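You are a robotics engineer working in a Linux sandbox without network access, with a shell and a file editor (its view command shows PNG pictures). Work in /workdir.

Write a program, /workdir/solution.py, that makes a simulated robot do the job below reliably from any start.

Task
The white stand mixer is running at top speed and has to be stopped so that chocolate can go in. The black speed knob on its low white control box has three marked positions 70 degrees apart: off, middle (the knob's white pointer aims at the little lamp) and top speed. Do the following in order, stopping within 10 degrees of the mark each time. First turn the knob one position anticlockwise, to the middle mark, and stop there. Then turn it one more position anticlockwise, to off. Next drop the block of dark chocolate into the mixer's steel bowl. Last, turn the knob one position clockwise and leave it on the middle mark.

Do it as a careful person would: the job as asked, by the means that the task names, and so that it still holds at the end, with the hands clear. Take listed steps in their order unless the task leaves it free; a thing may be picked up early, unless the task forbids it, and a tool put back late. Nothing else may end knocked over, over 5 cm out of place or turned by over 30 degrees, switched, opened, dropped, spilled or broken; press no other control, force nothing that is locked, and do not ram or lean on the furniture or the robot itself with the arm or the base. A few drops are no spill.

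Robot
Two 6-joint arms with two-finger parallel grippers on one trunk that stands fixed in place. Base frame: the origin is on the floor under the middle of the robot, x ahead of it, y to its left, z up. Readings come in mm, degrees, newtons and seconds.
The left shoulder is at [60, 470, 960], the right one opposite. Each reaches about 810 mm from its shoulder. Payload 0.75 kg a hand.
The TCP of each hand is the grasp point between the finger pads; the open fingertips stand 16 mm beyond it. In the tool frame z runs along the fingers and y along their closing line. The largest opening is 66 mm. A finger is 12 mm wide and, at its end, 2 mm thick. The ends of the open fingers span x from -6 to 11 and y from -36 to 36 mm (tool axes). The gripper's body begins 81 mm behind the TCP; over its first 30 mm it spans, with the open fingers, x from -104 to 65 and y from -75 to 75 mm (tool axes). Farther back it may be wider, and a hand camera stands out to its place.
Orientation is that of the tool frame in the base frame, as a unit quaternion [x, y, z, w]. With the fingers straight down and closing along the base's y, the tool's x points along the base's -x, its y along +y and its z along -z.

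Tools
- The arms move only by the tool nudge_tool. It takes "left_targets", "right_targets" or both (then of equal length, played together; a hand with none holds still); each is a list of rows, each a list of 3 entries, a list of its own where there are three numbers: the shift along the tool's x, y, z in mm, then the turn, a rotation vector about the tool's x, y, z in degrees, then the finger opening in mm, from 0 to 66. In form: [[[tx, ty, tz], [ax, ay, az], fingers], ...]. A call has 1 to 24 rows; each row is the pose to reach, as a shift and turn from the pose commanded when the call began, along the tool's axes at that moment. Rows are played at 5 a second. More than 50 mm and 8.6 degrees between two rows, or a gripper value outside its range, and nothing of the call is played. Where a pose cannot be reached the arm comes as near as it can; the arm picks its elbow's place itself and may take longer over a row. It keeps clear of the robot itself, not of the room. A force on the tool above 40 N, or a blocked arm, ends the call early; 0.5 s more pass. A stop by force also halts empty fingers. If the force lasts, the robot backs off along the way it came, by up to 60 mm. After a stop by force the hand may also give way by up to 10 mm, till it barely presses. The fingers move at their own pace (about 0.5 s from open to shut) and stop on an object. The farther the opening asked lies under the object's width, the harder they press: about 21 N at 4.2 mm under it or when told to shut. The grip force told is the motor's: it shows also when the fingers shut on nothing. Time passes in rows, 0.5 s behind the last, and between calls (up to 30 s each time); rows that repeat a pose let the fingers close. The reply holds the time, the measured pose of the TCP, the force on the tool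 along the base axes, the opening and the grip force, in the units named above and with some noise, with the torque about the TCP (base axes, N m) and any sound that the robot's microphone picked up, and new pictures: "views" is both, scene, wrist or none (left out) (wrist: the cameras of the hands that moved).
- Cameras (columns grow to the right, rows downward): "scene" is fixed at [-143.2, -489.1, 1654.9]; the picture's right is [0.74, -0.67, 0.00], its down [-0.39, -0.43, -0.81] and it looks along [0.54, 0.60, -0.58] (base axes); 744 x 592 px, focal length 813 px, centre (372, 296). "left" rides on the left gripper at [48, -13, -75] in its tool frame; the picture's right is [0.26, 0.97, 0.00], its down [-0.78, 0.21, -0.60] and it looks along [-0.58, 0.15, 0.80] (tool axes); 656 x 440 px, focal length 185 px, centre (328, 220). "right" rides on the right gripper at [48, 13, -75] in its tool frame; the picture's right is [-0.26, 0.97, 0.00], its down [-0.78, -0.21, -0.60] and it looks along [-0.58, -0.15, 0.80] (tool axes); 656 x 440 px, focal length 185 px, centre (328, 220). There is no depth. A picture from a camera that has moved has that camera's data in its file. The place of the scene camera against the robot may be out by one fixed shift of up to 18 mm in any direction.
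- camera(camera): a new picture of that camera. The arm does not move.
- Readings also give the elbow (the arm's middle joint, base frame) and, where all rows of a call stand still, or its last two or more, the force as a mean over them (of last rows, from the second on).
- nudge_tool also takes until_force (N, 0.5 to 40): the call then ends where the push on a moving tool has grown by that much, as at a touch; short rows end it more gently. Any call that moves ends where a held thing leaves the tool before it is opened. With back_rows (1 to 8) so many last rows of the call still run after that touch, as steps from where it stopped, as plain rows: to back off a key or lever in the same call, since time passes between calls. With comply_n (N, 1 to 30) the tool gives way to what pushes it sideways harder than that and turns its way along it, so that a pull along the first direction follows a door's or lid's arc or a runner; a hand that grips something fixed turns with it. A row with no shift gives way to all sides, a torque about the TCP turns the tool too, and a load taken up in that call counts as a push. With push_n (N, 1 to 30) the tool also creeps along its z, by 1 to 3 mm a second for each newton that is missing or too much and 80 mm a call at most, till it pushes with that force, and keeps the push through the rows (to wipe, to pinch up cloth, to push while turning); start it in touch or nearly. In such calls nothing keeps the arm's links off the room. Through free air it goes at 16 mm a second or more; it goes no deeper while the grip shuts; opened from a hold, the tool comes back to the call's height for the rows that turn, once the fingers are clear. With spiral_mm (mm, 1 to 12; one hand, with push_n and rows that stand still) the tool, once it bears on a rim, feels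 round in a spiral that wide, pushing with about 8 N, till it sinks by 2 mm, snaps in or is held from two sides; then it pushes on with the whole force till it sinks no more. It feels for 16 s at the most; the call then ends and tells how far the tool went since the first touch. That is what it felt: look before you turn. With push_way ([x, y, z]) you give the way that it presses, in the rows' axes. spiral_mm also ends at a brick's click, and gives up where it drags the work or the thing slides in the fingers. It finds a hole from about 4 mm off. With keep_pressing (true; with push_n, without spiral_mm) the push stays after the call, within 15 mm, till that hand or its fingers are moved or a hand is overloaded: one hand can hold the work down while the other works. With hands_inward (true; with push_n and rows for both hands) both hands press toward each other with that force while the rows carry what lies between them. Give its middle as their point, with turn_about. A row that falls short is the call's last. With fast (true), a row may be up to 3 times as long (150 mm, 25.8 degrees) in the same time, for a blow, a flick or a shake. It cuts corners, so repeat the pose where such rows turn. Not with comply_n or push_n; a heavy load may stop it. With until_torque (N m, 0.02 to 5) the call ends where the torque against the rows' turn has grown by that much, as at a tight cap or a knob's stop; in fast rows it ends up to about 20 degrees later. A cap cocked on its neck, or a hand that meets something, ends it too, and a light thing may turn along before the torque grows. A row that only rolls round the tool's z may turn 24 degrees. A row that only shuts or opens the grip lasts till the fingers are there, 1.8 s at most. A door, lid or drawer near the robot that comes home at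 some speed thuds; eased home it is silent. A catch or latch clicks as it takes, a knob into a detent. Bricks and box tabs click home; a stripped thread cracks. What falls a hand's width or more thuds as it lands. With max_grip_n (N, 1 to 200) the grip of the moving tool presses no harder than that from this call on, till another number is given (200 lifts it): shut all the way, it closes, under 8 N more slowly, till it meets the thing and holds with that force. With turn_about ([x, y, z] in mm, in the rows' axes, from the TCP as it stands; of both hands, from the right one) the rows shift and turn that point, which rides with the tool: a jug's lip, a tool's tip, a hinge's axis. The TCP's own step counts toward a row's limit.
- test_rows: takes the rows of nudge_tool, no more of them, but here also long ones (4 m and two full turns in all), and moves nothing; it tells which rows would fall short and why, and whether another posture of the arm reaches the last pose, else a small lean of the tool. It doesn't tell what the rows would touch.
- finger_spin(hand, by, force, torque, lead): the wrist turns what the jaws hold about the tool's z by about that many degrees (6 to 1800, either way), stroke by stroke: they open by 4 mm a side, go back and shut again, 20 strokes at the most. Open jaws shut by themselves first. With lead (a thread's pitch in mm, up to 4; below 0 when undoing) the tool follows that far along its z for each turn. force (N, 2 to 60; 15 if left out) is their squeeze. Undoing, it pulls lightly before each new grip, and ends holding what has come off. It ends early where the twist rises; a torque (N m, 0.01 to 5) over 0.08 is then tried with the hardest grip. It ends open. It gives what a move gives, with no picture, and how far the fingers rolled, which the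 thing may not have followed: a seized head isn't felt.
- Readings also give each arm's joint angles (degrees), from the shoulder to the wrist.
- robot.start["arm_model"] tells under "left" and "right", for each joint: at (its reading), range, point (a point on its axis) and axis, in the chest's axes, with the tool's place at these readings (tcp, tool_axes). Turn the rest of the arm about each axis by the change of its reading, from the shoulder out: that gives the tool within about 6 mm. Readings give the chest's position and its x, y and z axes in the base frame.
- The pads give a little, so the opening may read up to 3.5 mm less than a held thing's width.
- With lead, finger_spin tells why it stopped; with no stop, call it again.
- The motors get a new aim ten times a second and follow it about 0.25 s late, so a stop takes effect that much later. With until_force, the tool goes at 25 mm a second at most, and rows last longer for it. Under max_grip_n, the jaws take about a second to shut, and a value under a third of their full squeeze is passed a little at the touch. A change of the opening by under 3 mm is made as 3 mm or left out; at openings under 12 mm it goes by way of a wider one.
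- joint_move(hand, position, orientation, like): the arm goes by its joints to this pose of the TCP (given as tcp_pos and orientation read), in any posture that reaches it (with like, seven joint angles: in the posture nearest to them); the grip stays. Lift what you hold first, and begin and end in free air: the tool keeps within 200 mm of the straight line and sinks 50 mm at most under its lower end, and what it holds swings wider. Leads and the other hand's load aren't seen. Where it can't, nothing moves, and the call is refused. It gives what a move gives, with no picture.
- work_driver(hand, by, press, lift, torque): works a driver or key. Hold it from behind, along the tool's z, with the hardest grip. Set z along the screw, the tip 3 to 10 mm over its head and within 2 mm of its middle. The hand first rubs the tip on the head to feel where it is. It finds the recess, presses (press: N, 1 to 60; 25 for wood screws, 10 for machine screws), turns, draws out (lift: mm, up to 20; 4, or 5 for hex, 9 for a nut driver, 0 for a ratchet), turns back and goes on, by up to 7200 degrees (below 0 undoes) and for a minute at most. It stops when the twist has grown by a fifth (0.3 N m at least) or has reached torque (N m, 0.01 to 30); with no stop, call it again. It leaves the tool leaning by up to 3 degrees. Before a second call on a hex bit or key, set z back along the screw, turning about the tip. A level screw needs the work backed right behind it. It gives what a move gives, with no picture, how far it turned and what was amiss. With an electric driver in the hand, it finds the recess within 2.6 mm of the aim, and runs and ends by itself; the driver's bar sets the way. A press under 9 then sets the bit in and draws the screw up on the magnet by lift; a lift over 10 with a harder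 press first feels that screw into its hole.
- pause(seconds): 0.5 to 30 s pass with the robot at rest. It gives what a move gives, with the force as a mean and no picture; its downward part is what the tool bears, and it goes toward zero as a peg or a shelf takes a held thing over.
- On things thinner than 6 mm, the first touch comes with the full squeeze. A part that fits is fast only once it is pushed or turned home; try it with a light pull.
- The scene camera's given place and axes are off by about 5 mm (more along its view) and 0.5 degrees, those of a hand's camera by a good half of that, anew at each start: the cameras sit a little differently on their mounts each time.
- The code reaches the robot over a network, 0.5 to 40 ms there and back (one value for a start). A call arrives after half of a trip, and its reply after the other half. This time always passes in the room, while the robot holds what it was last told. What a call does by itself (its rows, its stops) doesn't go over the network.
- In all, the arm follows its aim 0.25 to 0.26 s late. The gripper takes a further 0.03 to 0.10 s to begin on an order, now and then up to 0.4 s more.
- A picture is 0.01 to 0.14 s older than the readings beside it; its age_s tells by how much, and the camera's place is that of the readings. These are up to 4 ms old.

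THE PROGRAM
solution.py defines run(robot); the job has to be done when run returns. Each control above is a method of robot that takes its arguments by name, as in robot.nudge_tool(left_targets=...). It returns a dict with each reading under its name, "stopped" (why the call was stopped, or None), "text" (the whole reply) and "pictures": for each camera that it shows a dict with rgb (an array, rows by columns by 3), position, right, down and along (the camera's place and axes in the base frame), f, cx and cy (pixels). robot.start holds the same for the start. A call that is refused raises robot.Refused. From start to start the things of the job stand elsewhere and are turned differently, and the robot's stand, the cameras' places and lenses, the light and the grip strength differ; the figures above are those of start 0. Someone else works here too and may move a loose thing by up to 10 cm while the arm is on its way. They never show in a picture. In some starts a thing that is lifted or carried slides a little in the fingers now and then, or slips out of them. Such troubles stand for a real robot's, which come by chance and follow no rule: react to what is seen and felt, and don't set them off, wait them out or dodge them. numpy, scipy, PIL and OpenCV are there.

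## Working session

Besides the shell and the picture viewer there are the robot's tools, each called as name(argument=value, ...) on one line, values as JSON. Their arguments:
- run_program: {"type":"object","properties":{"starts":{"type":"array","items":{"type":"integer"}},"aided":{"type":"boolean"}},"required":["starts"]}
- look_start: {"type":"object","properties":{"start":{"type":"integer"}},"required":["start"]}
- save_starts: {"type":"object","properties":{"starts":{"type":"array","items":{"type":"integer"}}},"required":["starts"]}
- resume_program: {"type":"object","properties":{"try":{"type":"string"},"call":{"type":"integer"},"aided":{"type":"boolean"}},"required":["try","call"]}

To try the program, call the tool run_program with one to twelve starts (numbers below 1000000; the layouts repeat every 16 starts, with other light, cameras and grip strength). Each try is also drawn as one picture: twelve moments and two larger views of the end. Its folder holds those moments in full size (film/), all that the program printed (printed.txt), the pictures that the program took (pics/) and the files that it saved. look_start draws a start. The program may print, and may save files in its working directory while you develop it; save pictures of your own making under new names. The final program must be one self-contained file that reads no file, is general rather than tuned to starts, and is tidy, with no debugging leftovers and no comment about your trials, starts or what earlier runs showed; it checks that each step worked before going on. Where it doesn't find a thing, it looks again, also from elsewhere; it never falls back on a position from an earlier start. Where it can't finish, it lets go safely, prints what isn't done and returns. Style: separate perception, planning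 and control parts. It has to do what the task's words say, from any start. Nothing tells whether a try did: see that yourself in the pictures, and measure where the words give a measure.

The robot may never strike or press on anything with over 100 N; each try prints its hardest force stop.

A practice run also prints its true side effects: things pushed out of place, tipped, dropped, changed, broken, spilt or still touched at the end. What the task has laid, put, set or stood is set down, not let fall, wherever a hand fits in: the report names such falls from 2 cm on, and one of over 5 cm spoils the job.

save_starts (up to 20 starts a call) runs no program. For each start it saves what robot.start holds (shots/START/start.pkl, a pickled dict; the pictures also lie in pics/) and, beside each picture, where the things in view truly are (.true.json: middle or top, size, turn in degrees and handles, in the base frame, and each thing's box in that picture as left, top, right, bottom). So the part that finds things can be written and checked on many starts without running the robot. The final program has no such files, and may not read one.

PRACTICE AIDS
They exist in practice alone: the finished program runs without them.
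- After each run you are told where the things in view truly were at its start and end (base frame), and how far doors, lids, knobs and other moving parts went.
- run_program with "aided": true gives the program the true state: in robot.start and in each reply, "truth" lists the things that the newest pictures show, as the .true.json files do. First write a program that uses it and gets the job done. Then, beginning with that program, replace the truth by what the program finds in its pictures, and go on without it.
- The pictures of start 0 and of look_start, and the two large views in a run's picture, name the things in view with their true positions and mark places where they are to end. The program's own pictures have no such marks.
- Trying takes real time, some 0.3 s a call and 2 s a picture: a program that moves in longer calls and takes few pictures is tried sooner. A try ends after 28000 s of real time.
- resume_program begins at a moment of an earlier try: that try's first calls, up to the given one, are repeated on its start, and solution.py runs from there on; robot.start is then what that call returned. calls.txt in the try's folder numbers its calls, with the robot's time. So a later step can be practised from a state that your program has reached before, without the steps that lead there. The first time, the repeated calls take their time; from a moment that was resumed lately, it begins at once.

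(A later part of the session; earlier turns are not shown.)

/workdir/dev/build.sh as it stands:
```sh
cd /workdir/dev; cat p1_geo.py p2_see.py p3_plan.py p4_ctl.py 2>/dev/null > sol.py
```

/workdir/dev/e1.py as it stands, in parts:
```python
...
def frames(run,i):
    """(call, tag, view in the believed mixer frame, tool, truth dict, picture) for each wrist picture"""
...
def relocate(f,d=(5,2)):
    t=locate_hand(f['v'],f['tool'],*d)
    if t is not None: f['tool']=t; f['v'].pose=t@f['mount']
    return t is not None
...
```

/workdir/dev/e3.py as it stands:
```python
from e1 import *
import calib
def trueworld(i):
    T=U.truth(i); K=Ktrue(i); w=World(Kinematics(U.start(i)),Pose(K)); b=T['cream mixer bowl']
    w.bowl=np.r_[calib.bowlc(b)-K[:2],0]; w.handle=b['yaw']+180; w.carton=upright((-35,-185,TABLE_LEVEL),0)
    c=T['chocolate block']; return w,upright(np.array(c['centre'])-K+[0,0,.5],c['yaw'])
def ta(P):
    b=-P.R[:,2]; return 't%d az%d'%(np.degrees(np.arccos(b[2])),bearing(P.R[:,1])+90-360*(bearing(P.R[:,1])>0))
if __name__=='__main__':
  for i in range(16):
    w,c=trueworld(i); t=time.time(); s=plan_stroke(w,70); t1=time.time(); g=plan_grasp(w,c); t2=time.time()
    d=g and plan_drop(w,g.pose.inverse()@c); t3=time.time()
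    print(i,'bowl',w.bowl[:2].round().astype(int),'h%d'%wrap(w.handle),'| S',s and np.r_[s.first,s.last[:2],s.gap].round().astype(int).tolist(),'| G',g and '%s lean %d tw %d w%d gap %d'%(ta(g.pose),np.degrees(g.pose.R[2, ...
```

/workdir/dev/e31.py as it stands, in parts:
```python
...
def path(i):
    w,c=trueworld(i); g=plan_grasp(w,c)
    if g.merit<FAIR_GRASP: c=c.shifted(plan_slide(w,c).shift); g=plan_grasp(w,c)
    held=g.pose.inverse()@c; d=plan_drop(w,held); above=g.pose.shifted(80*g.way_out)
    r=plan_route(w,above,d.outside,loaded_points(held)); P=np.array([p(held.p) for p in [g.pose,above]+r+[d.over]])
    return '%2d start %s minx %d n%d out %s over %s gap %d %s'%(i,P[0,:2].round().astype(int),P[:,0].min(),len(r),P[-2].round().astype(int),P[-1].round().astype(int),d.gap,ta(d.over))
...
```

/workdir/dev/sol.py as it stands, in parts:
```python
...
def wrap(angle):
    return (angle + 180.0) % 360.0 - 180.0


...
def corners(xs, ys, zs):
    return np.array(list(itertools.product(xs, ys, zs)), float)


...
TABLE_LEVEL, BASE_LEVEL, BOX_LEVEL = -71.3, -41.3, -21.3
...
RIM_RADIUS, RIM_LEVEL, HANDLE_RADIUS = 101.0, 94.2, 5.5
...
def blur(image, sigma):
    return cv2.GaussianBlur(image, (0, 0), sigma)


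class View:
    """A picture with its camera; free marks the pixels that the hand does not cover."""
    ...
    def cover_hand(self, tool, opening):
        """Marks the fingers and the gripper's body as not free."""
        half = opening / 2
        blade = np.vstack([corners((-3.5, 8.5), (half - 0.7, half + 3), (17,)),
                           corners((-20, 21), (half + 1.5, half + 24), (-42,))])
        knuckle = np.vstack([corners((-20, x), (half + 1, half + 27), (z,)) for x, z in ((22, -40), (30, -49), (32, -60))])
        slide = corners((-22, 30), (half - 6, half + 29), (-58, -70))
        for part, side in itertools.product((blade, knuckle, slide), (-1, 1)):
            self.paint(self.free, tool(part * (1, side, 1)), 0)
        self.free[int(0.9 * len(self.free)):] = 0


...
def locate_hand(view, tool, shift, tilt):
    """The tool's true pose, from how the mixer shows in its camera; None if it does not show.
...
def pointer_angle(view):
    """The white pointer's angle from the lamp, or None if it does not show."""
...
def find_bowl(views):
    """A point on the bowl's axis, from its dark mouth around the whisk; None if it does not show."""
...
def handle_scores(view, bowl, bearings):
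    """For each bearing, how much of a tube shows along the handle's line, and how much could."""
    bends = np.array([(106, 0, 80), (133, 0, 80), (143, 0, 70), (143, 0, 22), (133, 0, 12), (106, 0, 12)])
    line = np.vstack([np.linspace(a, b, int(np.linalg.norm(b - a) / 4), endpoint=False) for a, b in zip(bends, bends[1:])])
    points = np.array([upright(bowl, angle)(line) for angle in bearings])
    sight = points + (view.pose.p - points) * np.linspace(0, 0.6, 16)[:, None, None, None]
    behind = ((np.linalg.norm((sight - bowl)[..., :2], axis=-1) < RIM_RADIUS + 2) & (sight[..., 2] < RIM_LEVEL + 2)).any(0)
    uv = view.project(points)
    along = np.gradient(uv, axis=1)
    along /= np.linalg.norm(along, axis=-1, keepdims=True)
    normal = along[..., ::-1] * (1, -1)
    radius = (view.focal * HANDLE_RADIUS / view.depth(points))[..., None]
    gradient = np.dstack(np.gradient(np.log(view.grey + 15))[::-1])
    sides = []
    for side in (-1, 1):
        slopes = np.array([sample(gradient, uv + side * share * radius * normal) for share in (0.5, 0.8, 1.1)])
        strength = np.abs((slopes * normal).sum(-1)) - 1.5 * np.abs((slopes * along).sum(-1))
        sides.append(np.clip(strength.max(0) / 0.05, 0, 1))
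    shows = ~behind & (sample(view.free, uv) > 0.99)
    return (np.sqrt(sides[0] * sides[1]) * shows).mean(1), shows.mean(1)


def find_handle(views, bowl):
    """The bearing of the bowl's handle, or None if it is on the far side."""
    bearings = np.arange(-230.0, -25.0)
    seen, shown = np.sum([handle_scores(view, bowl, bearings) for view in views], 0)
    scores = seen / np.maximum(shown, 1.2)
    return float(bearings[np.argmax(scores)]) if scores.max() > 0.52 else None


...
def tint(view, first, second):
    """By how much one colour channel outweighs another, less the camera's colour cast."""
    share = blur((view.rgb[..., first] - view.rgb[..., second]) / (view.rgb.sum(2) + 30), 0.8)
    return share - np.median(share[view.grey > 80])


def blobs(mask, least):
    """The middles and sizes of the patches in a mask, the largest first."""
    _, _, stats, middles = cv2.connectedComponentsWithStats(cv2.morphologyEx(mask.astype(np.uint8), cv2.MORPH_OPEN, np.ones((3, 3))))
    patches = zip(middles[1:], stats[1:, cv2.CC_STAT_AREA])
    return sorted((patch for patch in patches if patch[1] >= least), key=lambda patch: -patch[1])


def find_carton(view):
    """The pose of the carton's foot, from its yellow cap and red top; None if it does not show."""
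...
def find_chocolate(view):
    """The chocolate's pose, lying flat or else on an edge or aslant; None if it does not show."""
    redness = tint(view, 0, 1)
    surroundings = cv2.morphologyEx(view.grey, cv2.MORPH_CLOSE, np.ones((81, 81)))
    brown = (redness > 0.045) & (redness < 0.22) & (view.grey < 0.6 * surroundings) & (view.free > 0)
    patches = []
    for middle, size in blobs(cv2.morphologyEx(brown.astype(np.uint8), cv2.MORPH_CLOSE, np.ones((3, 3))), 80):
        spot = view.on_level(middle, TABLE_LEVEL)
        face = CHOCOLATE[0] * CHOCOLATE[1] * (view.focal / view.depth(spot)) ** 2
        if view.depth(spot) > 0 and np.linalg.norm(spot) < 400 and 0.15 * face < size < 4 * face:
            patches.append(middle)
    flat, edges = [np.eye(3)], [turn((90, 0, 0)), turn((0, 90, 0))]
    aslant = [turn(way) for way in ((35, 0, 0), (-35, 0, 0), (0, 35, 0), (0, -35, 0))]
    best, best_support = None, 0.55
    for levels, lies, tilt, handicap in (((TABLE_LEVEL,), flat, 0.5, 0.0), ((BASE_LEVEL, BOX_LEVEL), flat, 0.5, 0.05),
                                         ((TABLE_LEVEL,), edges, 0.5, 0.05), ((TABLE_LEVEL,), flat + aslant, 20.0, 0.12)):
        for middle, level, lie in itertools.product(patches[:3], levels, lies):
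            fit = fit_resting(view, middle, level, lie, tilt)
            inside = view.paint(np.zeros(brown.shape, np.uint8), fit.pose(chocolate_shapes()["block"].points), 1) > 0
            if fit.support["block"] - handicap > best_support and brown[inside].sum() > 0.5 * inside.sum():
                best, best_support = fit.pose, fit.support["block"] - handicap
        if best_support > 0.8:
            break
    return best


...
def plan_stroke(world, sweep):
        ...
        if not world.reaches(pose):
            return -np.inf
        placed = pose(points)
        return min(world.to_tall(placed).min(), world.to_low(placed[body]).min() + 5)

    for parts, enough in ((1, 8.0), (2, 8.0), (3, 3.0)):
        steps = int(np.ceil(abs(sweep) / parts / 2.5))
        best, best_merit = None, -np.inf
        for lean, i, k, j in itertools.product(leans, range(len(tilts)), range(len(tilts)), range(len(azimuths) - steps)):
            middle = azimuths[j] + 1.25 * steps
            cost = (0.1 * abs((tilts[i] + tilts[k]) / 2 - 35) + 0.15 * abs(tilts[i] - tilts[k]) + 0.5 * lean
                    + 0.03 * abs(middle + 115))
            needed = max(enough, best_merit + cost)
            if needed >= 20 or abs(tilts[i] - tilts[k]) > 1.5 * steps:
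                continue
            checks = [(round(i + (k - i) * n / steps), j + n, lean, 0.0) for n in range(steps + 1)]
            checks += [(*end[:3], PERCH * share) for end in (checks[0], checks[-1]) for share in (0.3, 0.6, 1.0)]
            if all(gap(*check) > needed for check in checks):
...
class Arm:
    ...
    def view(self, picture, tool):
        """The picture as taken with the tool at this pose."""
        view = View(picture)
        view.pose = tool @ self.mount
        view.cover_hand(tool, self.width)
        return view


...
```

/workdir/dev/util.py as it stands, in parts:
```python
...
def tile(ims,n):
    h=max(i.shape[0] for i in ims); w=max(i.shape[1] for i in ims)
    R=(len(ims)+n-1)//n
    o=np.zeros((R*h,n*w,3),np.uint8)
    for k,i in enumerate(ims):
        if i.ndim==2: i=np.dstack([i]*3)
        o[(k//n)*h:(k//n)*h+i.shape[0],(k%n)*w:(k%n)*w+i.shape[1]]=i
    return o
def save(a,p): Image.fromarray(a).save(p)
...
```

```bash
cd /workdir/dev; python3 - <<'E'
s=open('p2_see.py').read()
def rep(a,b):
    global s
    assert s.count(a)==1,a
    s=s.replace(a,b)
rep('''        knuckle = np.vstack([corners((-20, x), (half + 1, half + 27), (z,)) for x, z in ((22, -40), (30, -49), (32, -60))])
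''','''        knuckle = np.vstack([corners((-20, x), (half + 1, half + 27), (z,))
                             for x, z in ((22, -40), (30, -49), (32, -60))])
''')
rep('''    line = np.vstack([np.linspace(a, b, int(np.linalg.norm(b - a) / 4), endpoint=False) for a, b in zip(bends, bends[1:])])
''','''    line = np.vstack([np.linspace(a, b, int(np.linalg.norm(b - a) / 4), endpoint=False)
                      for a, b in zip(bends, bends[1:])])
''')
rep('''    behind = ((np.linalg.norm((sight - bowl)[..., :2], axis=-1) < RIM_RADIUS + 2) & (sight[..., 2] < RIM_LEVEL + 2)).any(0)
''','''    from_axis = np.linalg.norm((sight - bowl)[..., :2], axis=-1)
    behind = ((from_axis < RIM_RADIUS + 2) & (sight[..., 2] < RIM_LEVEL + 2)).any(0)
''')
rep('''    _, _, stats, middles = cv2.connectedComponentsWithStats(cv2.morphologyEx(mask.astype(np.uint8), cv2.MORPH_OPEN, np.ones((3, 3))))
''','''    cleaned = cv2.morphologyEx(mask.astype(np.uint8), cv2.MORPH_OPEN, np.ones((3, 3)))
    _, _, stats, middles = cv2.connectedComponentsWithStats(cleaned)
''')
old=s[s.index("    best, best_support = None, 0.55"):s.index("        for middle, level, lie in itertools.product(patches[:3]")]
rep(old,'''    restings = (((TABLE_LEVEL,), flat, 0.5, 0.0), ((BASE_LEVEL, BOX_LEVEL), flat, 0.5, 0.05),
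                ((TABLE_LEVEL,), edges, 0.5, 0.05), ((TABLE_LEVEL,), flat + aslant, 20.0, 0.12))
    best, best_support = None, 0.55
    for levels, lies, tilt, handicap in restings:
''')
rep("share[view.grey > 80]","share[view.grey >= np.percentile(view.grey, 55)]")
open('p2_see.py','w').write(s)
s=open('p3_plan.py').read()
rep('''        for lean, i, k, j in itertools.product(leans, range(len(tilts)), range(len(tilts)), range(len(azimuths) - steps)):
''','''        for lean, (i, k), j in itertools.product(leans, np.ndindex(len(tilts), len(tilts)), range(len(azimuths) - steps)):
''') if 0 else None
rep('''        for lean, i, k, j in itertools.product(leans, range(len(tilts)), range(len(tilts)), range(len(azimuths) - steps)):
''','''        for lean, i, k, j in itertools.product(leans, *[range(len(tilts))] * 2, range(len(azimuths) - steps)):
''')
open('p3_plan.py','w').write(s)
E
sh build.sh; awk 'length>120{print FILENAME": "FNR": "length}' sol.py
cat > e33.py <<'E'
from e3 import *
import multiprocessing as mp, sys
def spoil(f,rng,k):
    a=f['pic']['rgb'].astype(np.float32); 
    a=blur(a,0.01+k['blur'])*k['gain']*k['cast']+rng.normal(0,k['noise'],a.shape)
    v=View(dict(f['pic'],rgb=np.clip(a,0,255).astype(np.uint8))); v.pose=f['v'].pose; v.free=f['v'].free; return v
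def job(a):
    run,i=a; rng=np.random.default_rng(i); F=frames(run,i); w,c=trueworld(i%16); out=[]
    B=[f for f in F if f['tag']=='find_the_bowl'][:2]; T=[f for f in F if f['tag']=='scan_table'][0]; P=[f for f in F if f['tag']=='read_pointer'][0]; S=[f for f in F if f['tag']=='scene'][0]
    t0=T['tool']
    for f in B+[T,P]: relocate(f,(5,2))
    for rep in range(4):
        k=dict(blur=rng.uniform(0,1.0),gain=rng.choice([.65,.8,1.15,1.3]),cast=1+rng.uniform(-.08,.08,3),noise=rng.uniform(0,6)); bad=[]
        vs=[spoil(f,rng,k) for f in B]; b=find_bowl(vs)
        if b is None or np.linalg.norm(b-w.bowl)>6: bad.append('bowl%s'%(b is not None and int(np.linalg.norm(b-w.bowl))))
        h=find_handle(vs,w.bowl); th=wrap(w.handle)
        if -170<th<-40 and (h is None or abs(wrap(h-th))>8): bad.append('handle')
        v=spoil(T,rng,k); kk=find_carton(v); cc=find_chocolate(v)
        if kk is None or np.linalg.norm(kk.p[:2]-(-35,-185))>7: bad.append('carton%s'%(kk and int(np.linalg.norm(kk.p[:2]-(-35,-185)))))
        if cc is None or np.linalg.norm(cc.p-c.p)>5: bad.append('choc%s'%(cc and int(np.linalg.norm(cc.p-c.p))))
        v=spoil(P,rng,k); t=locate_hand(v,P['tool'],2.5,1); p=pointer_angle(v)
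        if t is None or np.linalg.norm(t.p-P['tool'].p)>2.5: bad.append('hand%s'%(t and int(np.linalg.norm(t.p-P['tool'].p))))
        if p is None or abs(p+70)>3: bad.append('ptr%s'%(p and int(p)))
        if bad: out.append('%d %s gain %.2f blur %.1f noise %.0f cast %s'%(i,bad,k['gain'],k['blur'],k['noise'],(100*k['cast']).round().astype(int)))
    return out
if __name__=='__main__':
    A=[(13,i) for i in (53,61,48,49,50,51,54,57,58,60)]+[(12,i) for i in (36,37,39,45,47,43,40,46)]
    with mp.Pool(2) as p:
        for r in p.imap(job,A):
            for l in r: print(l)
E
OMP_NUM_THREADS=1 timeout 570 python3 e33.py
```

```text
multiprocessing.pool.RemoteTraceback: 
"""
Traceback (most recent call last):
  File "/workdir/dev/e33.py", line 9, in job
    B=[f for f in F if f['tag']=='find_the_bowl'][:2]; T=[f for f in F if f['tag']=='scan_table'][0]; P=[f for f in F if f['tag']=='read_pointer'][0]; S=[f for f in F if f['tag']=='scene'][0]
                                                                                                                                                         ~~~~~~~~~~~~~~~~~~~~~~~~~~~~~~~~~~~^^^
IndexError: list index out of range
"""

The above exception was the direct cause of the following exception:

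Traceback (most recent call last):
  File "/workdir/dev/e33.py", line 29, in <module>
    for r in p.imap(job,A):
             ~~~~~~^^^^^^^
IndexError: list index out of range
```

```bash
cd /workdir/dev; sed -i "s/; S=\[f for f in F if f\['tag'\]=='scene'\]\[0\]//" e33.py; OMP_NUM_THREADS=1 timeout 570 python3 e33.py 2>&1 | tail -40
```

```text
(no output)
```

```bash
cd /workdir/dev; cp sol.py ../solution.py; sed -n '/^class Job/,$p' sol.py | sed -n '125,300p'
```

```text
        """Looks from one place after another until it shows; each new go begins at the next place."""
        first = go % len(self.TABLE_LOOKS)
        return next(filter(None, map(self.scan_table, self.TABLE_LOOKS[first:] + self.TABLE_LOOKS[:first])), None)

    def survey(self):
        """Looks at what stands around the knob."""
        if not self.find_the_bowl():
            raise Unfinished("the bowl was not found")
        self.scan_table(self.TABLE_LOOKS[0])

    # ---- the knob --------------------------------------------------------------------

    def read_pointer(self, hold):
        """Backs off above the knob and reads its angle."""
        for azimuth in (hold.azimuth, -115.0, -140.0):
            self.travel(within_reach(self.world, at_knob(Hold(30.0, azimuth, 0.0), 95.0)))
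            view, located = self.look()
            angle = pointer_angle(view) if located else None
            if angle is not None:
                return angle
        raise Unfinished("the knob's pointer cannot be seen")

    def make_stroke(self, stroke):
        self.arm.grip(KNOB_OPENING)
        self.travel(at_knob(stroke.first, PERCH))
        self.look()
        self.move(between(self.tool, at_knob(stroke.first, 35.0), 12.0), within=4.0)
        self.look()
        self.move(between(self.tool, at_knob(stroke.first), 8.0), within=1.8)
        if abs(self.arm.grip(0) - 2 * KNOB_RADIUS) < 4:
            self.move(stroke_poses(stroke)[1:], free=False)
            hold = stroke.last
        else:
            hold = stroke.first
        self.arm.grip(KNOB_OPENING)
        self.move(through([self.tool, at_knob(hold, 35.0), at_knob(hold, PERCH)], pitch=12.0))
        return hold

    def set_knob(self, mark):
        """Turns the knob to a mark, lets go of it and sees that it is there."""
        hold = Hold(30.0, -115.0, 0.0)
        for _ in range(8):
            angle = self.read_pointer(hold)
            if abs(mark - angle) < 5.5:
                return
            stroke = plan_stroke(self.world, min(mark, OFF - 2.0) - angle)  # short of the knob's end stop
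            if stroke is None:
                raise Unfinished("there is no room to turn the knob")
            hold = self.make_stroke(stroke)
        raise Unfinished("the knob does not come to its mark")

    # ---- the chocolate ---------------------------------------------------------------

    def holds_chocolate(self):
        return -5.5 < self.arm.grip(0) - self.grasp.width < 3.0

    def lose_load(self):
        self.over_bowl = self.world.in_mouth(self.tool(self.load.p))
        self.load = None

    def load_has_slid(self):
        """Looks at how the chocolate sits in the fingers."""
        before = self.load(chocolate_points())
        self.load = find_load(self.look()[0], self.tool, self.load) or self.load
        return np.linalg.norm(self.load(chocolate_points()) - before, axis=1).max() > 4

    def sight_chocolate(self, chocolate):
        """Its exact pose, or None if it does not show there; a place that it was twice found at is trusted."""
        unmoved = len(self.places) > 1 and np.linalg.norm(self.places[-1] - self.places[-2]) < 6
        return follow_chocolate(self.look()[0], chocolate) or (chocolate if unmoved else None)

    def take(self, chocolate):
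        """Picks the chocolate up or, where room is short, draws it into the open for the next go."""
        self.places.append(chocolate.p)
        grasp = plan_grasp(self.world, chocolate)
        cramped = grasp is None or (grasp.merit < FAIR_GRASP and self.slides < 3)
        slide = plan_slide(self.world, chocolate) if cramped else None
        if slide is not None:
            self.draw_out(chocolate, slide)
        elif grasp is not None:
            self.pick(chocolate, grasp)
        else:
            raise Unfinished("there is no room to take the chocolate")

    def draw_out(self, chocolate, slide):
        """Presses lightly on the chocolate and slides it; leaves it if it is no longer where it was."""
        self.arm.grip(0)
        self.travel(slide.pose.shifted(60 * slide.way_out))
        seen = self.sight_chocolate(chocolate)
        if seen is None:
            return
        touch = slide.pose.shifted(seen.p - chocolate.p)
        self.move(between(self.tool, touch.shifted(15 * slide.way_out), 8.0), within=2.5)
        pressed = touch.shifted(-UP * min(5.0 + 2 * self.slides, 10.0))
        self.slides += 1
        self.move(through([self.tool, pressed, pressed.shifted(slide.shift)], pitch=6.0), free=False)
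        self.move(between(self.tool, touch.shifted(slide.shift + 60 * slide.way_out), 12.0))

    def close_in(self, chocolate, grasp):
        """Lowers the open fingers beside the chocolate; tells its pose, or None if it is no longer there."""
        held = grasp.pose.inverse() @ chocolate
        for height in (30, 0):
            chocolate = self.sight_chocolate(chocolate)
            if chocolate is None:
                return None
            self.grasp = grasp._replace(pose=chocolate @ held.inverse())
            way = between(self.tool, self.grasp.pose.shifted(height * grasp.way_out), 8.0)
            self.move(way, within=2.5 if height else None, free=height > 0)
        short = self.tool.p[2] - self.grasp.pose.p[2]
        if short > 2.5:
            self.move([self.grasp.pose.shifted(-UP * min(short, 6.0))], free=False)
        return chocolate

    def pick(self, chocolate, grasp):
        """Grips the chocolate and lifts it, or comes up empty."""
        above = grasp.pose.shifted(80 * grasp.way_out)
        self.arm.grip(grasp.opening)
        self.travel(above)
        chocolate = self.close_in(chocolate, grasp)
        if chocolate is not None and self.holds_chocolate():
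            self.load = self.tool.inverse() @ chocolate
        else:
            self.arm.grip(grasp.opening)
        self.move(between(self.tool, above, 12.0))

    def carry(self):
        """Takes the chocolate into the bowl's mouth and lets it go."""
        self.load_has_slid()
        for _ in range(3):
            drop = plan_drop(self.world, self.load)
            if drop is None:
                raise Unfinished("there is no room to drop the chocolate")
            self.travel(drop.outside, within=4.0)
            if not self.load_has_slid():
                break
        self.move(between(self.tool, drop.over, 12.0), within=3.0)
        self.move(between(self.tool, drop.release, 8.0))
        self.lose_load()
        self.arm.grip(min(self.grasp.width + 14, FULL_OPENING))
        self.move(through([self.tool, drop.over, drop.outside], pitch=12.0))

    def add_chocolate(self):
        """Goes on until the chocolate was let go over the bowl's mouth and lies nowhere else."""
        for go in range(10):
            if self.load is None:
                self.find_the_bowl()
                chocolate = self.find_the_chocolate(go)
                if chocolate is None and self.over_bowl:
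                    return
                if chocolate is None:
                    raise Unfinished("the chocolate was not found")
                self.take(chocolate)
            if self.load is not None:
                self.carry()
        raise Unfinished("the chocolate does not stay in the fingers")

    # ---- the whole job ---------------------------------------------------------------

    def persist(self, step):
        """Carries out a step; after a stop it backs off and begins the step anew."""
        for _ in range(8):
            try:
                if self.halt and self.world:
                    self.back_off()
                self.halt = None
                return step()
            except Halted as halt:
                self.halt = halt
        raise Unfinished(f"the arm is stopped again and again ({self.halt})")

    def withdraw(self):
        """Puts the chocolate back if it is still held, and takes the hand out of the way."""
        if self.world is None:
            return
        if self.load is not None:
            above = self.grasp.pose.shifted(80 * self.grasp.way_out)
```

run_program(starts=[112,113,114,115,116,117,118,119,120,121,122,123])

```text
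start 112: the program ran to its end; ended at 154 s after 94 calls; force stops 0; side effects: none; picture: runs/015_start112/film.png
truly, at the start (base frame, mm): cream mixer speed dial middle [520.0, -75.0, 928.0], turned to 140.0 degrees (shut 0.0, open 140.0); chocolate block middle [409.0, -128.0, 868.0], turned -89.0 degrees; cream mixer bowl middle [504.0, 93.0, 958.0], turned -106.0 degrees; lid middle [485.0, -260.0, 991.0], turned -90.0 degrees; single cream carton middle [485.0, -260.0, 926.0], turned -90.0 degrees
truly, at the end (base frame, mm): cream mixer speed dial middle [520.0, -75.0, 928.0], turned to 70.2 degrees (shut 0.0, open 140.0); chocolate block middle [470.0, 90.0, 902.0], turned -132.0 degrees; cream mixer bowl middle [504.0, 93.0, 958.0], turned -106.0 degrees; lid middle [485.0, -260.0, 991.0], turned -90.0 degrees; single cream carton middle [485.0, -260.0, 926.0], turned -90.0 degrees; cream mixer head middle [601.0, 80.0, 1169.0], turned to -0.0 degrees (shut 0.0, open 58.0); cream mixer whisk middle [515.0, 80.0, 962.0], turned to 78869.9 degrees (shut 0.0, open 360.0); cream dish middle [725.0, -240.0, 891.0], turned -90.0 degrees
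truly, parts that move: cream mixer speed dial turns from 0 (shut) to 140 (open) degrees: 140 at the start, 0.8 to 140 on the way, 70.2 at the end; cream mixer head turns from 0 (shut) to 58 (open) degrees: -0 at the start, -0 to -0 on the way, -0 at the end; cream mixer whisk turns from 0 (shut) to 360 (open) degrees: 21634.8 at the start, 21634.8 to 78869.9 on the way, 78869.9 at the end

start 113: the program ran to its end; ended at 139 s after 90 calls; force stops 0; side effects: none; picture: runs/015_start113/film.png
truly, at the start (base frame, mm): cream mixer speed dial middle [470.0, -125.0, 928.0], turned to 140.0 degrees (shut 0.0, open 140.0); chocolate block middle [394.0, -206.0, 868.0], turned 25.0 degrees; cream mixer bowl middle [466.0, 36.0, 958.0], turned -111.0 degrees; lid middle [435.0, -310.0, 991.0], turned -90.0 degrees; cream mixer head middle [551.0, 30.0, 1169.0], turned to -0.0 degrees (shut 0.0, open 58.0); cream mixer whisk middle [465.0, 30.0, 962.0], turned to 10328.4 degrees (shut 0.0, open 360.0); single cream carton middle [435.0, -310.0, 926.0], turned -90.0 degrees
truly, at the end (base frame, mm): cream mixer speed dial middle [470.0, -125.0, 928.0], turned to 70.6 degrees (shut 0.0, open 140.0); chocolate block middle [423.0, 5.0, 902.0], turned 96.0 degrees; cream mixer bowl middle [465.0, 35.0, 958.0], turned -111.0 degrees; lid middle [435.0, -310.0, 991.0], turned -90.0 degrees; single cream carton middle [435.0, -310.0, 926.0], turned -90.0 degrees; cream mixer head middle [551.0, 30.0, 1169.0], turned to -0.0 degrees (shut 0.0, open 58.0); cream mixer whisk middle [465.0, 30.0, 962.0], turned to 74273.9 degrees (shut 0.0, open 360.0); cream dish middle [675.0, -290.0, 891.0], turned -90.0 degrees
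truly, parts that move: cream mixer speed dial turns from 0 (shut) to 140 (open) degrees: 140 at the start, 2.8 to 140 on the way, 70.6 at the end; cream mixer head turns from 0 (shut) to 58 (open) degrees: -0 at the start, -0 to -0 on the way, -0 at the end; cream mixer whisk turns from 0 (shut) to 360 (open) degrees: 10328.4 at the start, 10328.4 to 74273.9 on the way, 74273.9 at the end

start 114: the program ran to its end; ended at 155 s after 92 calls; force stops 0; side effects: none; picture: runs/015_start114/film.png
truly, at the start (base frame, mm): cream mixer speed dial middle [470.0, -125.0, 928.0], turned to 140.0 degrees (shut 0.0, open 140.0); chocolate block middle [358.0, -197.0, 868.0], turned -84.0 degrees; cream mixer bowl middle [482.0, 27.0, 958.0], turned 130.0 degrees; lid middle [435.0, -310.0, 991.0], turned -90.0 degrees; cream mixer head middle [551.0, 30.0, 1169.0], turned to -0.0 degrees (shut 0.0, open 58.0); single cream carton middle [435.0, -310.0, 926.0], turned -90.0 degrees; cream mixer whisk middle [465.0, 30.0, 962.0], turned to 10342.5 degrees (shut 0.0, open 360.0)
truly, at the end (base frame, mm): cream mixer speed dial middle [470.0, -125.0, 928.0], turned to 70.0 degrees (shut 0.0, open 140.0); cream mixer bowl middle [482.0, 27.0, 958.0], turned 131.0 degrees; lid middle [435.0, -310.0, 991.0], turned -90.0 degrees; single cream carton middle [435.0, -310.0, 926.0], turned -90.0 degrees; cream mixer head middle [551.0, 30.0, 1169.0], turned to -0.0 degrees (shut 0.0, open 58.0); cream mixer whisk middle [465.0, 30.0, 962.0], turned to 78304.2 degrees (shut 0.0, open 360.0); cream dish middle [675.0, -290.0, 891.0], turned -90.0 degrees
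truly, parts that move: cream mixer speed dial turns from 0 (shut) to 140 (open) degrees: 140 at the start, 1.8 to 140 on the way, 70 at the end; cream mixer head turns from 0 (shut) to 58 (open) degrees: -0 at the start, -0 to -0 on the way, -0 at the end; cream mixer whisk turns from 0 (shut) to 360 (open) degrees: 10342.5 at the start, 10342.5 to 78304.2 on the way, 78304.2 at the end

start 115: the program ran to its end; ended at 204 s after 126 calls; force stops 0; side effects: none; picture: runs/015_start115/film.png
truly, at the start (base frame, mm): cream mixer speed dial middle [520.0, -75.0, 928.0], turned to 140.0 degrees (shut 0.0, open 140.0); chocolate block middle [415.0, -152.0, 868.0], turned 170.0 degrees; cream mixer bowl middle [485.0, 95.0, 958.0], turned -73.0 degrees; lid middle [485.0, -260.0, 991.0], turned -90.0 degrees; single cream carton middle [485.0, -260.0, 926.0], turned -90.0 degrees
truly, at the end (base frame, mm): cream mixer speed dial middle [520.0, -75.0, 928.0], turned to 66.7 degrees (shut 0.0, open 140.0); chocolate block middle [477.0, 50.0, 902.0], turned -173.0 degrees; cream mixer bowl middle [485.0, 95.0, 958.0], turned -73.0 degrees; lid middle [485.0, -260.0, 991.0], turned -90.0 degrees; single cream carton middle [485.0, -260.0, 926.0], turned -90.0 degrees; cream mixer head middle [601.0, 80.0, 1169.0], turned to -0.0 degrees (shut 0.0, open 58.0); cream mixer whisk middle [515.0, 80.0, 962.0], turned to 83063.7 degrees (shut 0.0, open 360.0); cream dish middle [725.0, -240.0, 891.0], turned -90.0 degrees
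truly, parts that move: cream mixer speed dial turns from 0 (shut) to 140 (open) degrees: 140 at the start, 2.6 to 140 on the way, 66.7 at the end; cream mixer head turns from 0 (shut) to 58 (open) degrees: -0 at the start, -0 to -0 on the way, -0 at the end; cream mixer whisk turns from 0 (shut) to 360 (open) degrees: 21125.3 at the start, 21125.3 to 83063.7 on the way, 83063.7 at the end

start 116: the program ran to its end; ended at 302 s after 184 calls; force stops 0; side effects: none; picture: runs/015_start116/film.png
truly, at the start (base frame, mm): cream mixer speed dial middle [520.0, -25.0, 928.0], turned to 140.0 degrees (shut 0.0, open 140.0); chocolate block middle [445.0, -95.0, 868.0], turned -66.0 degrees; cream mixer bowl middle [532.0, 137.0, 958.0], turned 122.0 degrees; lid middle [485.0, -210.0, 991.0], turned -90.0 degrees; single cream carton middle [485.0, -210.0, 926.0], turned -90.0 degrees; cream mixer whisk middle [515.0, 130.0, 962.0], turned to 9889.7 degrees (shut 0.0, open 360.0)
truly, at the end (base frame, mm): cream mixer speed dial middle [520.0, -25.0, 928.0], turned to 72.3 degrees (shut 0.0, open 140.0); chocolate block middle [522.0, 195.0, 902.0], turned 180.0 degrees; cream mixer bowl middle [532.0, 137.0, 958.0], turned 122.0 degrees; lid middle [485.0, -210.0, 991.0], turned -90.0 degrees; single cream carton middle [485.0, -210.0, 926.0], turned -90.0 degrees; cream mixer head middle [601.0, 130.0, 1169.0], turned to -0.0 degrees (shut 0.0, open 58.0); cream mixer whisk middle [515.0, 130.0, 962.0], turned to 81591.8 degrees (shut 0.0, open 360.0); cream dish middle [725.0, -190.0, 891.0], turned -90.0 degrees
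truly, parts that move: cream mixer speed dial turns from 0 (shut) to 140 (open) degrees: 140 at the start, 2.6 to 140 on the way, 72.3 at the end; cream mixer whisk turns from 0 (shut) to 360 (open) degrees: 9889.7 at the start, 9889.7 to 81591.8 on the way, 81591.8 at the end; cream mixer head turns from 0 (shut) to 58 (open) degrees: -0 at the start, -0 to -0 on the way, -0 at the end

start 117: the program ran to its end; ended at 192 s after 117 calls; force stops 0; side effects: none; picture: runs/015_start117/film.png
truly, at the start (base frame, mm): cream mixer speed dial middle [520.0, -25.0, 928.0], turned to 140.0 degrees (shut 0.0, open 140.0); chocolate block middle [468.0, -131.0, 868.0], turned 17.0 degrees; cream mixer bowl middle [506.0, 115.0, 958.0], turned 29.0 degrees; lid middle [485.0, -210.0, 991.0], turned -90.0 degrees; single cream carton middle [485.0, -210.0, 926.0], turned -90.0 degrees; cream mixer whisk middle [515.0, 130.0, 962.0], turned to 9889.7 degrees (shut 0.0, open 360.0)
truly, at the end (base frame, mm): cream mixer speed dial middle [520.0, -25.0, 928.0], turned to 72.7 degrees (shut 0.0, open 140.0); cream mixer bowl middle [506.0, 115.0, 958.0], turned 29.0 degrees; cream mixer head middle [601.0, 130.0, 1169.0], turned to -0.0 degrees (shut 0.0, open 58.0); cream mixer whisk middle [515.0, 130.0, 962.0], turned to 102308.4 degrees (shut 0.0, open 360.0); cream dish middle [725.0, -190.0, 891.0], turned -90.0 degrees
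truly, parts that move: cream mixer speed dial turns from 0 (shut) to 140 (open) degrees: 140 at the start, 2.3 to 140 on the way, 72.7 at the end; cream mixer whisk turns from 0 (shut) to 360 (open) degrees: 9889.7 at the start, 9889.7 to 102308 on the way, 102308 at the end; cream mixer head turns from 0 (shut) to 58 (open) degrees: -0 at the start, -0 to -0 on the way, -0 at the end

start 118: the program ran to its end; ended at 138 s after 90 calls; force stops 0; side effects: none; picture: runs/015_start118/film.png
truly, at the start (base frame, mm): cream mixer speed dial middle [520.0, -125.0, 928.0], turned to 140.0 degrees (shut 0.0, open 140.0); chocolate block middle [388.0, -230.0, 868.0], turned -63.0 degrees; cream mixer bowl middle [524.0, 35.0, 958.0], turned -37.0 degrees; lid middle [485.0, -310.0, 991.0], turned -90.0 degrees; single cream carton middle [485.0, -310.0, 926.0], turned -90.0 degrees; cream mixer head middle [601.0, 30.0, 1169.0], turned to -0.0 degrees (shut 0.0, open 58.0); cream mixer whisk middle [515.0, 30.0, 962.0], turned to 10271.8 degrees (shut 0.0, open 360.0)
truly, at the end (base frame, mm): cream mixer speed dial middle [520.0, -125.0, 928.0], turned to 69.0 degrees (shut 0.0, open 140.0); cream mixer bowl middle [524.0, 35.0, 958.0], turned -37.0 degrees; lid middle [485.0, -310.0, 991.0], turned -90.0 degrees; single cream carton middle [485.0, -310.0, 926.0], turned -90.0 degrees; cream mixer head middle [601.0, 30.0, 1169.0], turned to -0.0 degrees (shut 0.0, open 58.0); cream mixer whisk middle [515.0, 30.0, 962.0], turned to 77385.1 degrees (shut 0.0, open 360.0); cream dish middle [725.0, -290.0, 891.0], turned -90.0 degrees
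truly, parts that move: cream mixer speed dial turns from 0 (shut) to 140 (open) degrees: 140 at the start, 2.6 to 140 on the way, 69 at the end; cream mixer head turns from 0 (shut) to 58 (open) degrees: -0 at the start, -0 to -0 on the way, -0 at the end; cream mixer whisk turns from 0 (shut) to 360 (open) degrees: 10271.8 at the start, 10271.8 to 77385.1 on the way, 77385.1 at the end

start 119: the program ran to its end; ended at 178 s after 109 calls; force stops 0; side effects: none; picture: runs/015_start119/film.png
truly, at the start (base frame, mm): cream mixer speed dial middle [520.0, -25.0, 928.0], turned to 140.0 degrees (shut 0.0, open 140.0); chocolate block middle [455.0, -129.0, 868.0], turned -132.0 degrees; cream mixer bowl middle [498.0, 141.0, 958.0], turned -63.0 degrees; lid middle [485.0, -210.0, 991.0], turned -90.0 degrees; single cream carton middle [485.0, -210.0, 926.0], turned -90.0 degrees
truly, at the end (base frame, mm): cream mixer speed dial middle [520.0, -25.0, 928.0], turned to 69.2 degrees (shut 0.0, open 140.0); cream mixer bowl middle [497.0, 141.0, 958.0], turned -63.0 degrees; lid middle [485.0, -210.0, 991.0], turned -90.0 degrees; single cream carton middle [485.0, -210.0, 926.0], turned -90.0 degrees; cream mixer head middle [601.0, 130.0, 1169.0], turned to -0.0 degrees (shut 0.0, open 58.0); cream mixer whisk middle [515.0, 130.0, 962.0], turned to 79881.9 degrees (shut 0.0, open 360.0); cream dish middle [725.0, -190.0, 891.0], turned -90.0 degrees
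truly, parts that move: cream mixer speed dial turns from 0 (shut) to 140 (open) degrees: 140 at the start, 2 to 140 on the way, 69.2 at the end; cream mixer head turns from 0 (shut) to 58 (open) degrees: -0 at the start, -0 to -0 on the way, -0 at the end; cream mixer whisk turns from 0 (shut) to 360 (open) degrees: 22214.9 at the start, 22214.9 to 79881.9 on the way, 79881.9 at the end

start 120: the program ran to its end; ended at 212 s after 145 calls; force stops 0; side effects: none; picture: runs/015_start120/film.png
truly, at the start (base frame, mm): cream mixer speed dial middle [520.0, -75.0, 928.0], turned to 140.0 degrees (shut 0.0, open 140.0); chocolate block middle [396.0, -107.0, 868.0], turned -60.0 degrees; cream mixer bowl middle [485.0, 62.0, 958.0], turned 79.0 degrees; lid middle [485.0, -260.0, 991.0], turned -90.0 degrees; single cream carton middle [485.0, -260.0, 926.0], turned -90.0 degrees
truly, at the end (base frame, mm): cream mixer speed dial middle [520.0, -75.0, 928.0], turned to 70.2 degrees (shut 0.0, open 140.0); chocolate block middle [460.0, 99.0, 902.0], turned -141.0 degrees; cream mixer bowl middle [484.0, 62.0, 958.0], turned 79.0 degrees; lid middle [485.0, -260.0, 991.0], turned -90.0 degrees; single cream carton middle [485.0, -260.0, 926.0], turned -90.0 degrees; cream mixer head middle [601.0, 80.0, 1169.0], turned to -0.0 degrees (shut 0.0, open 58.0); cream mixer whisk middle [515.0, 80.0, 962.0], turned to 119527.6 degrees (shut 0.0, open 360.0); cream dish middle [725.0, -240.0, 891.0], turned -90.0 degrees
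truly, parts that move: cream mixer speed dial turns from 0 (shut) to 140 (open) degrees: 140 at the start, 3.6 to 140 on the way, 70.2 at the end; cream mixer head turns from 0 (shut) to 58 (open) degrees: -0 at the start, -0 to -0 on the way, -0 at the end; cream mixer whisk turns from 0 (shut) to 360 (open) degrees: 21266.8 at the start, 21266.8 to 119528 on the way, 119528 at the end

start 121: the program ran to its end; ended at 169 s after 119 calls; force stops 0; side effects: none; picture: runs/015_start121/film.png
truly, at the start (base frame, mm): cream mixer speed dial middle [470.0, -125.0, 928.0], turned to 140.0 degrees (shut 0.0, open 140.0); chocolate block middle [388.0, -232.0, 868.0], turned -154.0 degrees; cream mixer bowl middle [481.0, 44.0, 958.0], turned -103.0 degrees; lid middle [435.0, -310.0, 991.0], turned -90.0 degrees; single cream carton middle [435.0, -310.0, 926.0], turned -90.0 degrees; cream mixer head middle [551.0, 30.0, 1169.0], turned to -0.0 degrees (shut 0.0, open 58.0); cream mixer whisk middle [465.0, 30.0, 962.0], turned to 10243.5 degrees (shut 0.0, open 360.0)
truly, at the end (base frame, mm): cream mixer speed dial middle [470.0, -125.0, 928.0], turned to 72.6 degrees (shut 0.0, open 140.0); chocolate block middle [497.0, 33.0, 902.0], turned -138.0 degrees; cream mixer bowl middle [481.0, 44.0, 958.0], turned -103.0 degrees; lid middle [435.0, -310.0, 991.0], turned -90.0 degrees; single cream carton middle [435.0, -310.0, 926.0], turned -90.0 degrees; cream mixer head middle [551.0, 30.0, 1169.0], turned to -0.0 degrees (shut 0.0, open 58.0); cream mixer whisk middle [465.0, 30.0, 962.0], turned to 85431.1 degrees (shut 0.0, open 360.0); cream dish middle [675.0, -290.0, 891.0], turned -90.0 degrees
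truly, parts that move: cream mixer speed dial turns from 0 (shut) to 140 (open) degrees: 140 at the start, 3.8 to 140 on the way, 72.6 at the end; cream mixer head turns from 0 (shut) to 58 (open) degrees: -0 at the start, -0 to -0 on the way, -0 at the end; cream mixer whisk turns from 0 (shut) to 360 (open) degrees: 10243.5 at the start, 10243.5 to 85431.1 on the way, 85431.1 at the end

start 122: the program ran to its end; ended at 143 s after 91 calls; force stops 0; side effects: none; picture: runs/015_start122/film.png
truly, at the start (base frame, mm): cream mixer speed dial middle [470.0, -25.0, 928.0], turned to 140.0 degrees (shut 0.0, open 140.0); chocolate block middle [345.0, -83.0, 868.0], turned -69.0 degrees; cream mixer bowl middle [454.0, 115.0, 958.0], turned -14.0 degrees; lid middle [435.0, -210.0, 991.0], turned -90.0 degrees; single cream carton middle [435.0, -210.0, 926.0], turned -90.0 degrees; cream mixer head middle [551.0, 130.0, 1169.0], turned to -0.0 degrees (shut 0.0, open 58.0); cream mixer whisk middle [465.0, 130.0, 962.0], turned to 9889.7 degrees (shut 0.0, open 360.0)
truly, at the end (base frame, mm): cream mixer speed dial middle [470.0, -25.0, 928.0], turned to 69.6 degrees (shut 0.0, open 140.0); chocolate block middle [480.0, 84.0, 902.0], turned -117.0 degrees; cream mixer bowl middle [454.0, 114.0, 958.0], turned -14.0 degrees; lid middle [435.0, -210.0, 991.0], turned -90.0 degrees; single cream carton middle [435.0, -210.0, 926.0], turned -90.0 degrees; cream mixer head middle [551.0, 130.0, 1169.0], turned to -0.0 degrees (shut 0.0, open 58.0); cream mixer whisk middle [465.0, 130.0, 962.0], turned to 79288.4 degrees (shut 0.0, open 360.0); cream dish middle [675.0, -190.0, 891.0], turned -90.0 degrees
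truly, parts that move: cream mixer speed dial turns from 0 (shut) to 140 (open) degrees: 140 at the start, 2.3 to 140 on the way, 69.6 at the end; cream mixer head turns from 0 (shut) to 58 (open) degrees: -0 at the start, -0 to -0 on the way, -0 at the end; cream mixer whisk turns from 0 (shut) to 360 (open) degrees: 9889.7 at the start, 9889.7 to 79288.4 on the way, 79288.4 at the end

start 123: the program ran to its end; ended at 153 s after 94 calls; force stops 0; side effects: none; picture: runs/015_start123/film.png
truly, at the start (base frame, mm): cream mixer speed dial middle [470.0, -25.0, 928.0], turned to 140.0 degrees (shut 0.0, open 140.0); chocolate block middle [354.0, -51.0, 868.0], turned 40.0 degrees; cream mixer bowl middle [485.0, 134.0, 958.0], turned 87.0 degrees; lid middle [435.0, -210.0, 991.0], turned -90.0 degrees; single cream carton middle [435.0, -210.0, 926.0], turned -90.0 degrees; cream mixer head middle [551.0, 130.0, 1169.0], turned to -0.0 degrees (shut 0.0, open 58.0); cream mixer whisk middle [465.0, 130.0, 962.0], turned to 9889.7 degrees (shut 0.0, open 360.0)
truly, at the end (base frame, mm): cream mixer speed dial middle [470.0, -25.0, 928.0], turned to 71.9 degrees (shut 0.0, open 140.0); chocolate block middle [510.0, 141.0, 902.0], turned -63.0 degrees; cream mixer bowl middle [485.0, 134.0, 958.0], turned 87.0 degrees; lid middle [435.0, -210.0, 991.0], turned -90.0 degrees; single cream carton middle [435.0, -210.0, 926.0], turned -90.0 degrees; cream mixer head middle [551.0, 130.0, 1169.0], turned to -0.0 degrees (shut 0.0, open 58.0); cream mixer whisk middle [465.0, 130.0, 962.0], turned to 80377.1 degrees (shut 0.0, open 360.0); cream dish middle [675.0, -190.0, 891.0], turned -90.0 degrees
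truly, parts that move: cream mixer speed dial turns from 0 (shut) to 140 (open) degrees: 140 at the start, 4.2 to 140 on the way, 71.9 at the end; cream mixer head turns from 0 (shut) to 58 (open) degrees: -0 at the start, -0 to -0 on the way, -0 at the end; cream mixer whisk turns from 0 (shut) to 360 (open) degrees: 9889.7 at the start, 9889.7 to 80377.1 on the way, 80377.1 at the end
```

```bash
cd /workdir; cmp solution.py dev/sol.py && echo same; cat runs/015_start11[2-9]/printed.txt runs/015_start12*/printed.txt | head; python3 - <<'E'
import sys; sys.path.insert(0,'dev')
import util as U, numpy as np, glob, cv2
from PIL import Image
f=sorted(glob.glob('runs/015_start116/pics/*_right.png')); print(len(f))
ims=[]
for p in f[17:-7]:
    a=cv2.resize(np.array(Image.open(p).convert('RGB'))[:300,100:556],None,fx=.45,fy=.45,interpolation=cv2.INTER_AREA); cv2.putText(a,p.split('/')[-1][:3],(2,12),0,.45,(255,255,0),1); ims.append(a)
U.save(U.tile(ims,7),'dev/tmp.png')
E
```

```text
same
56
```

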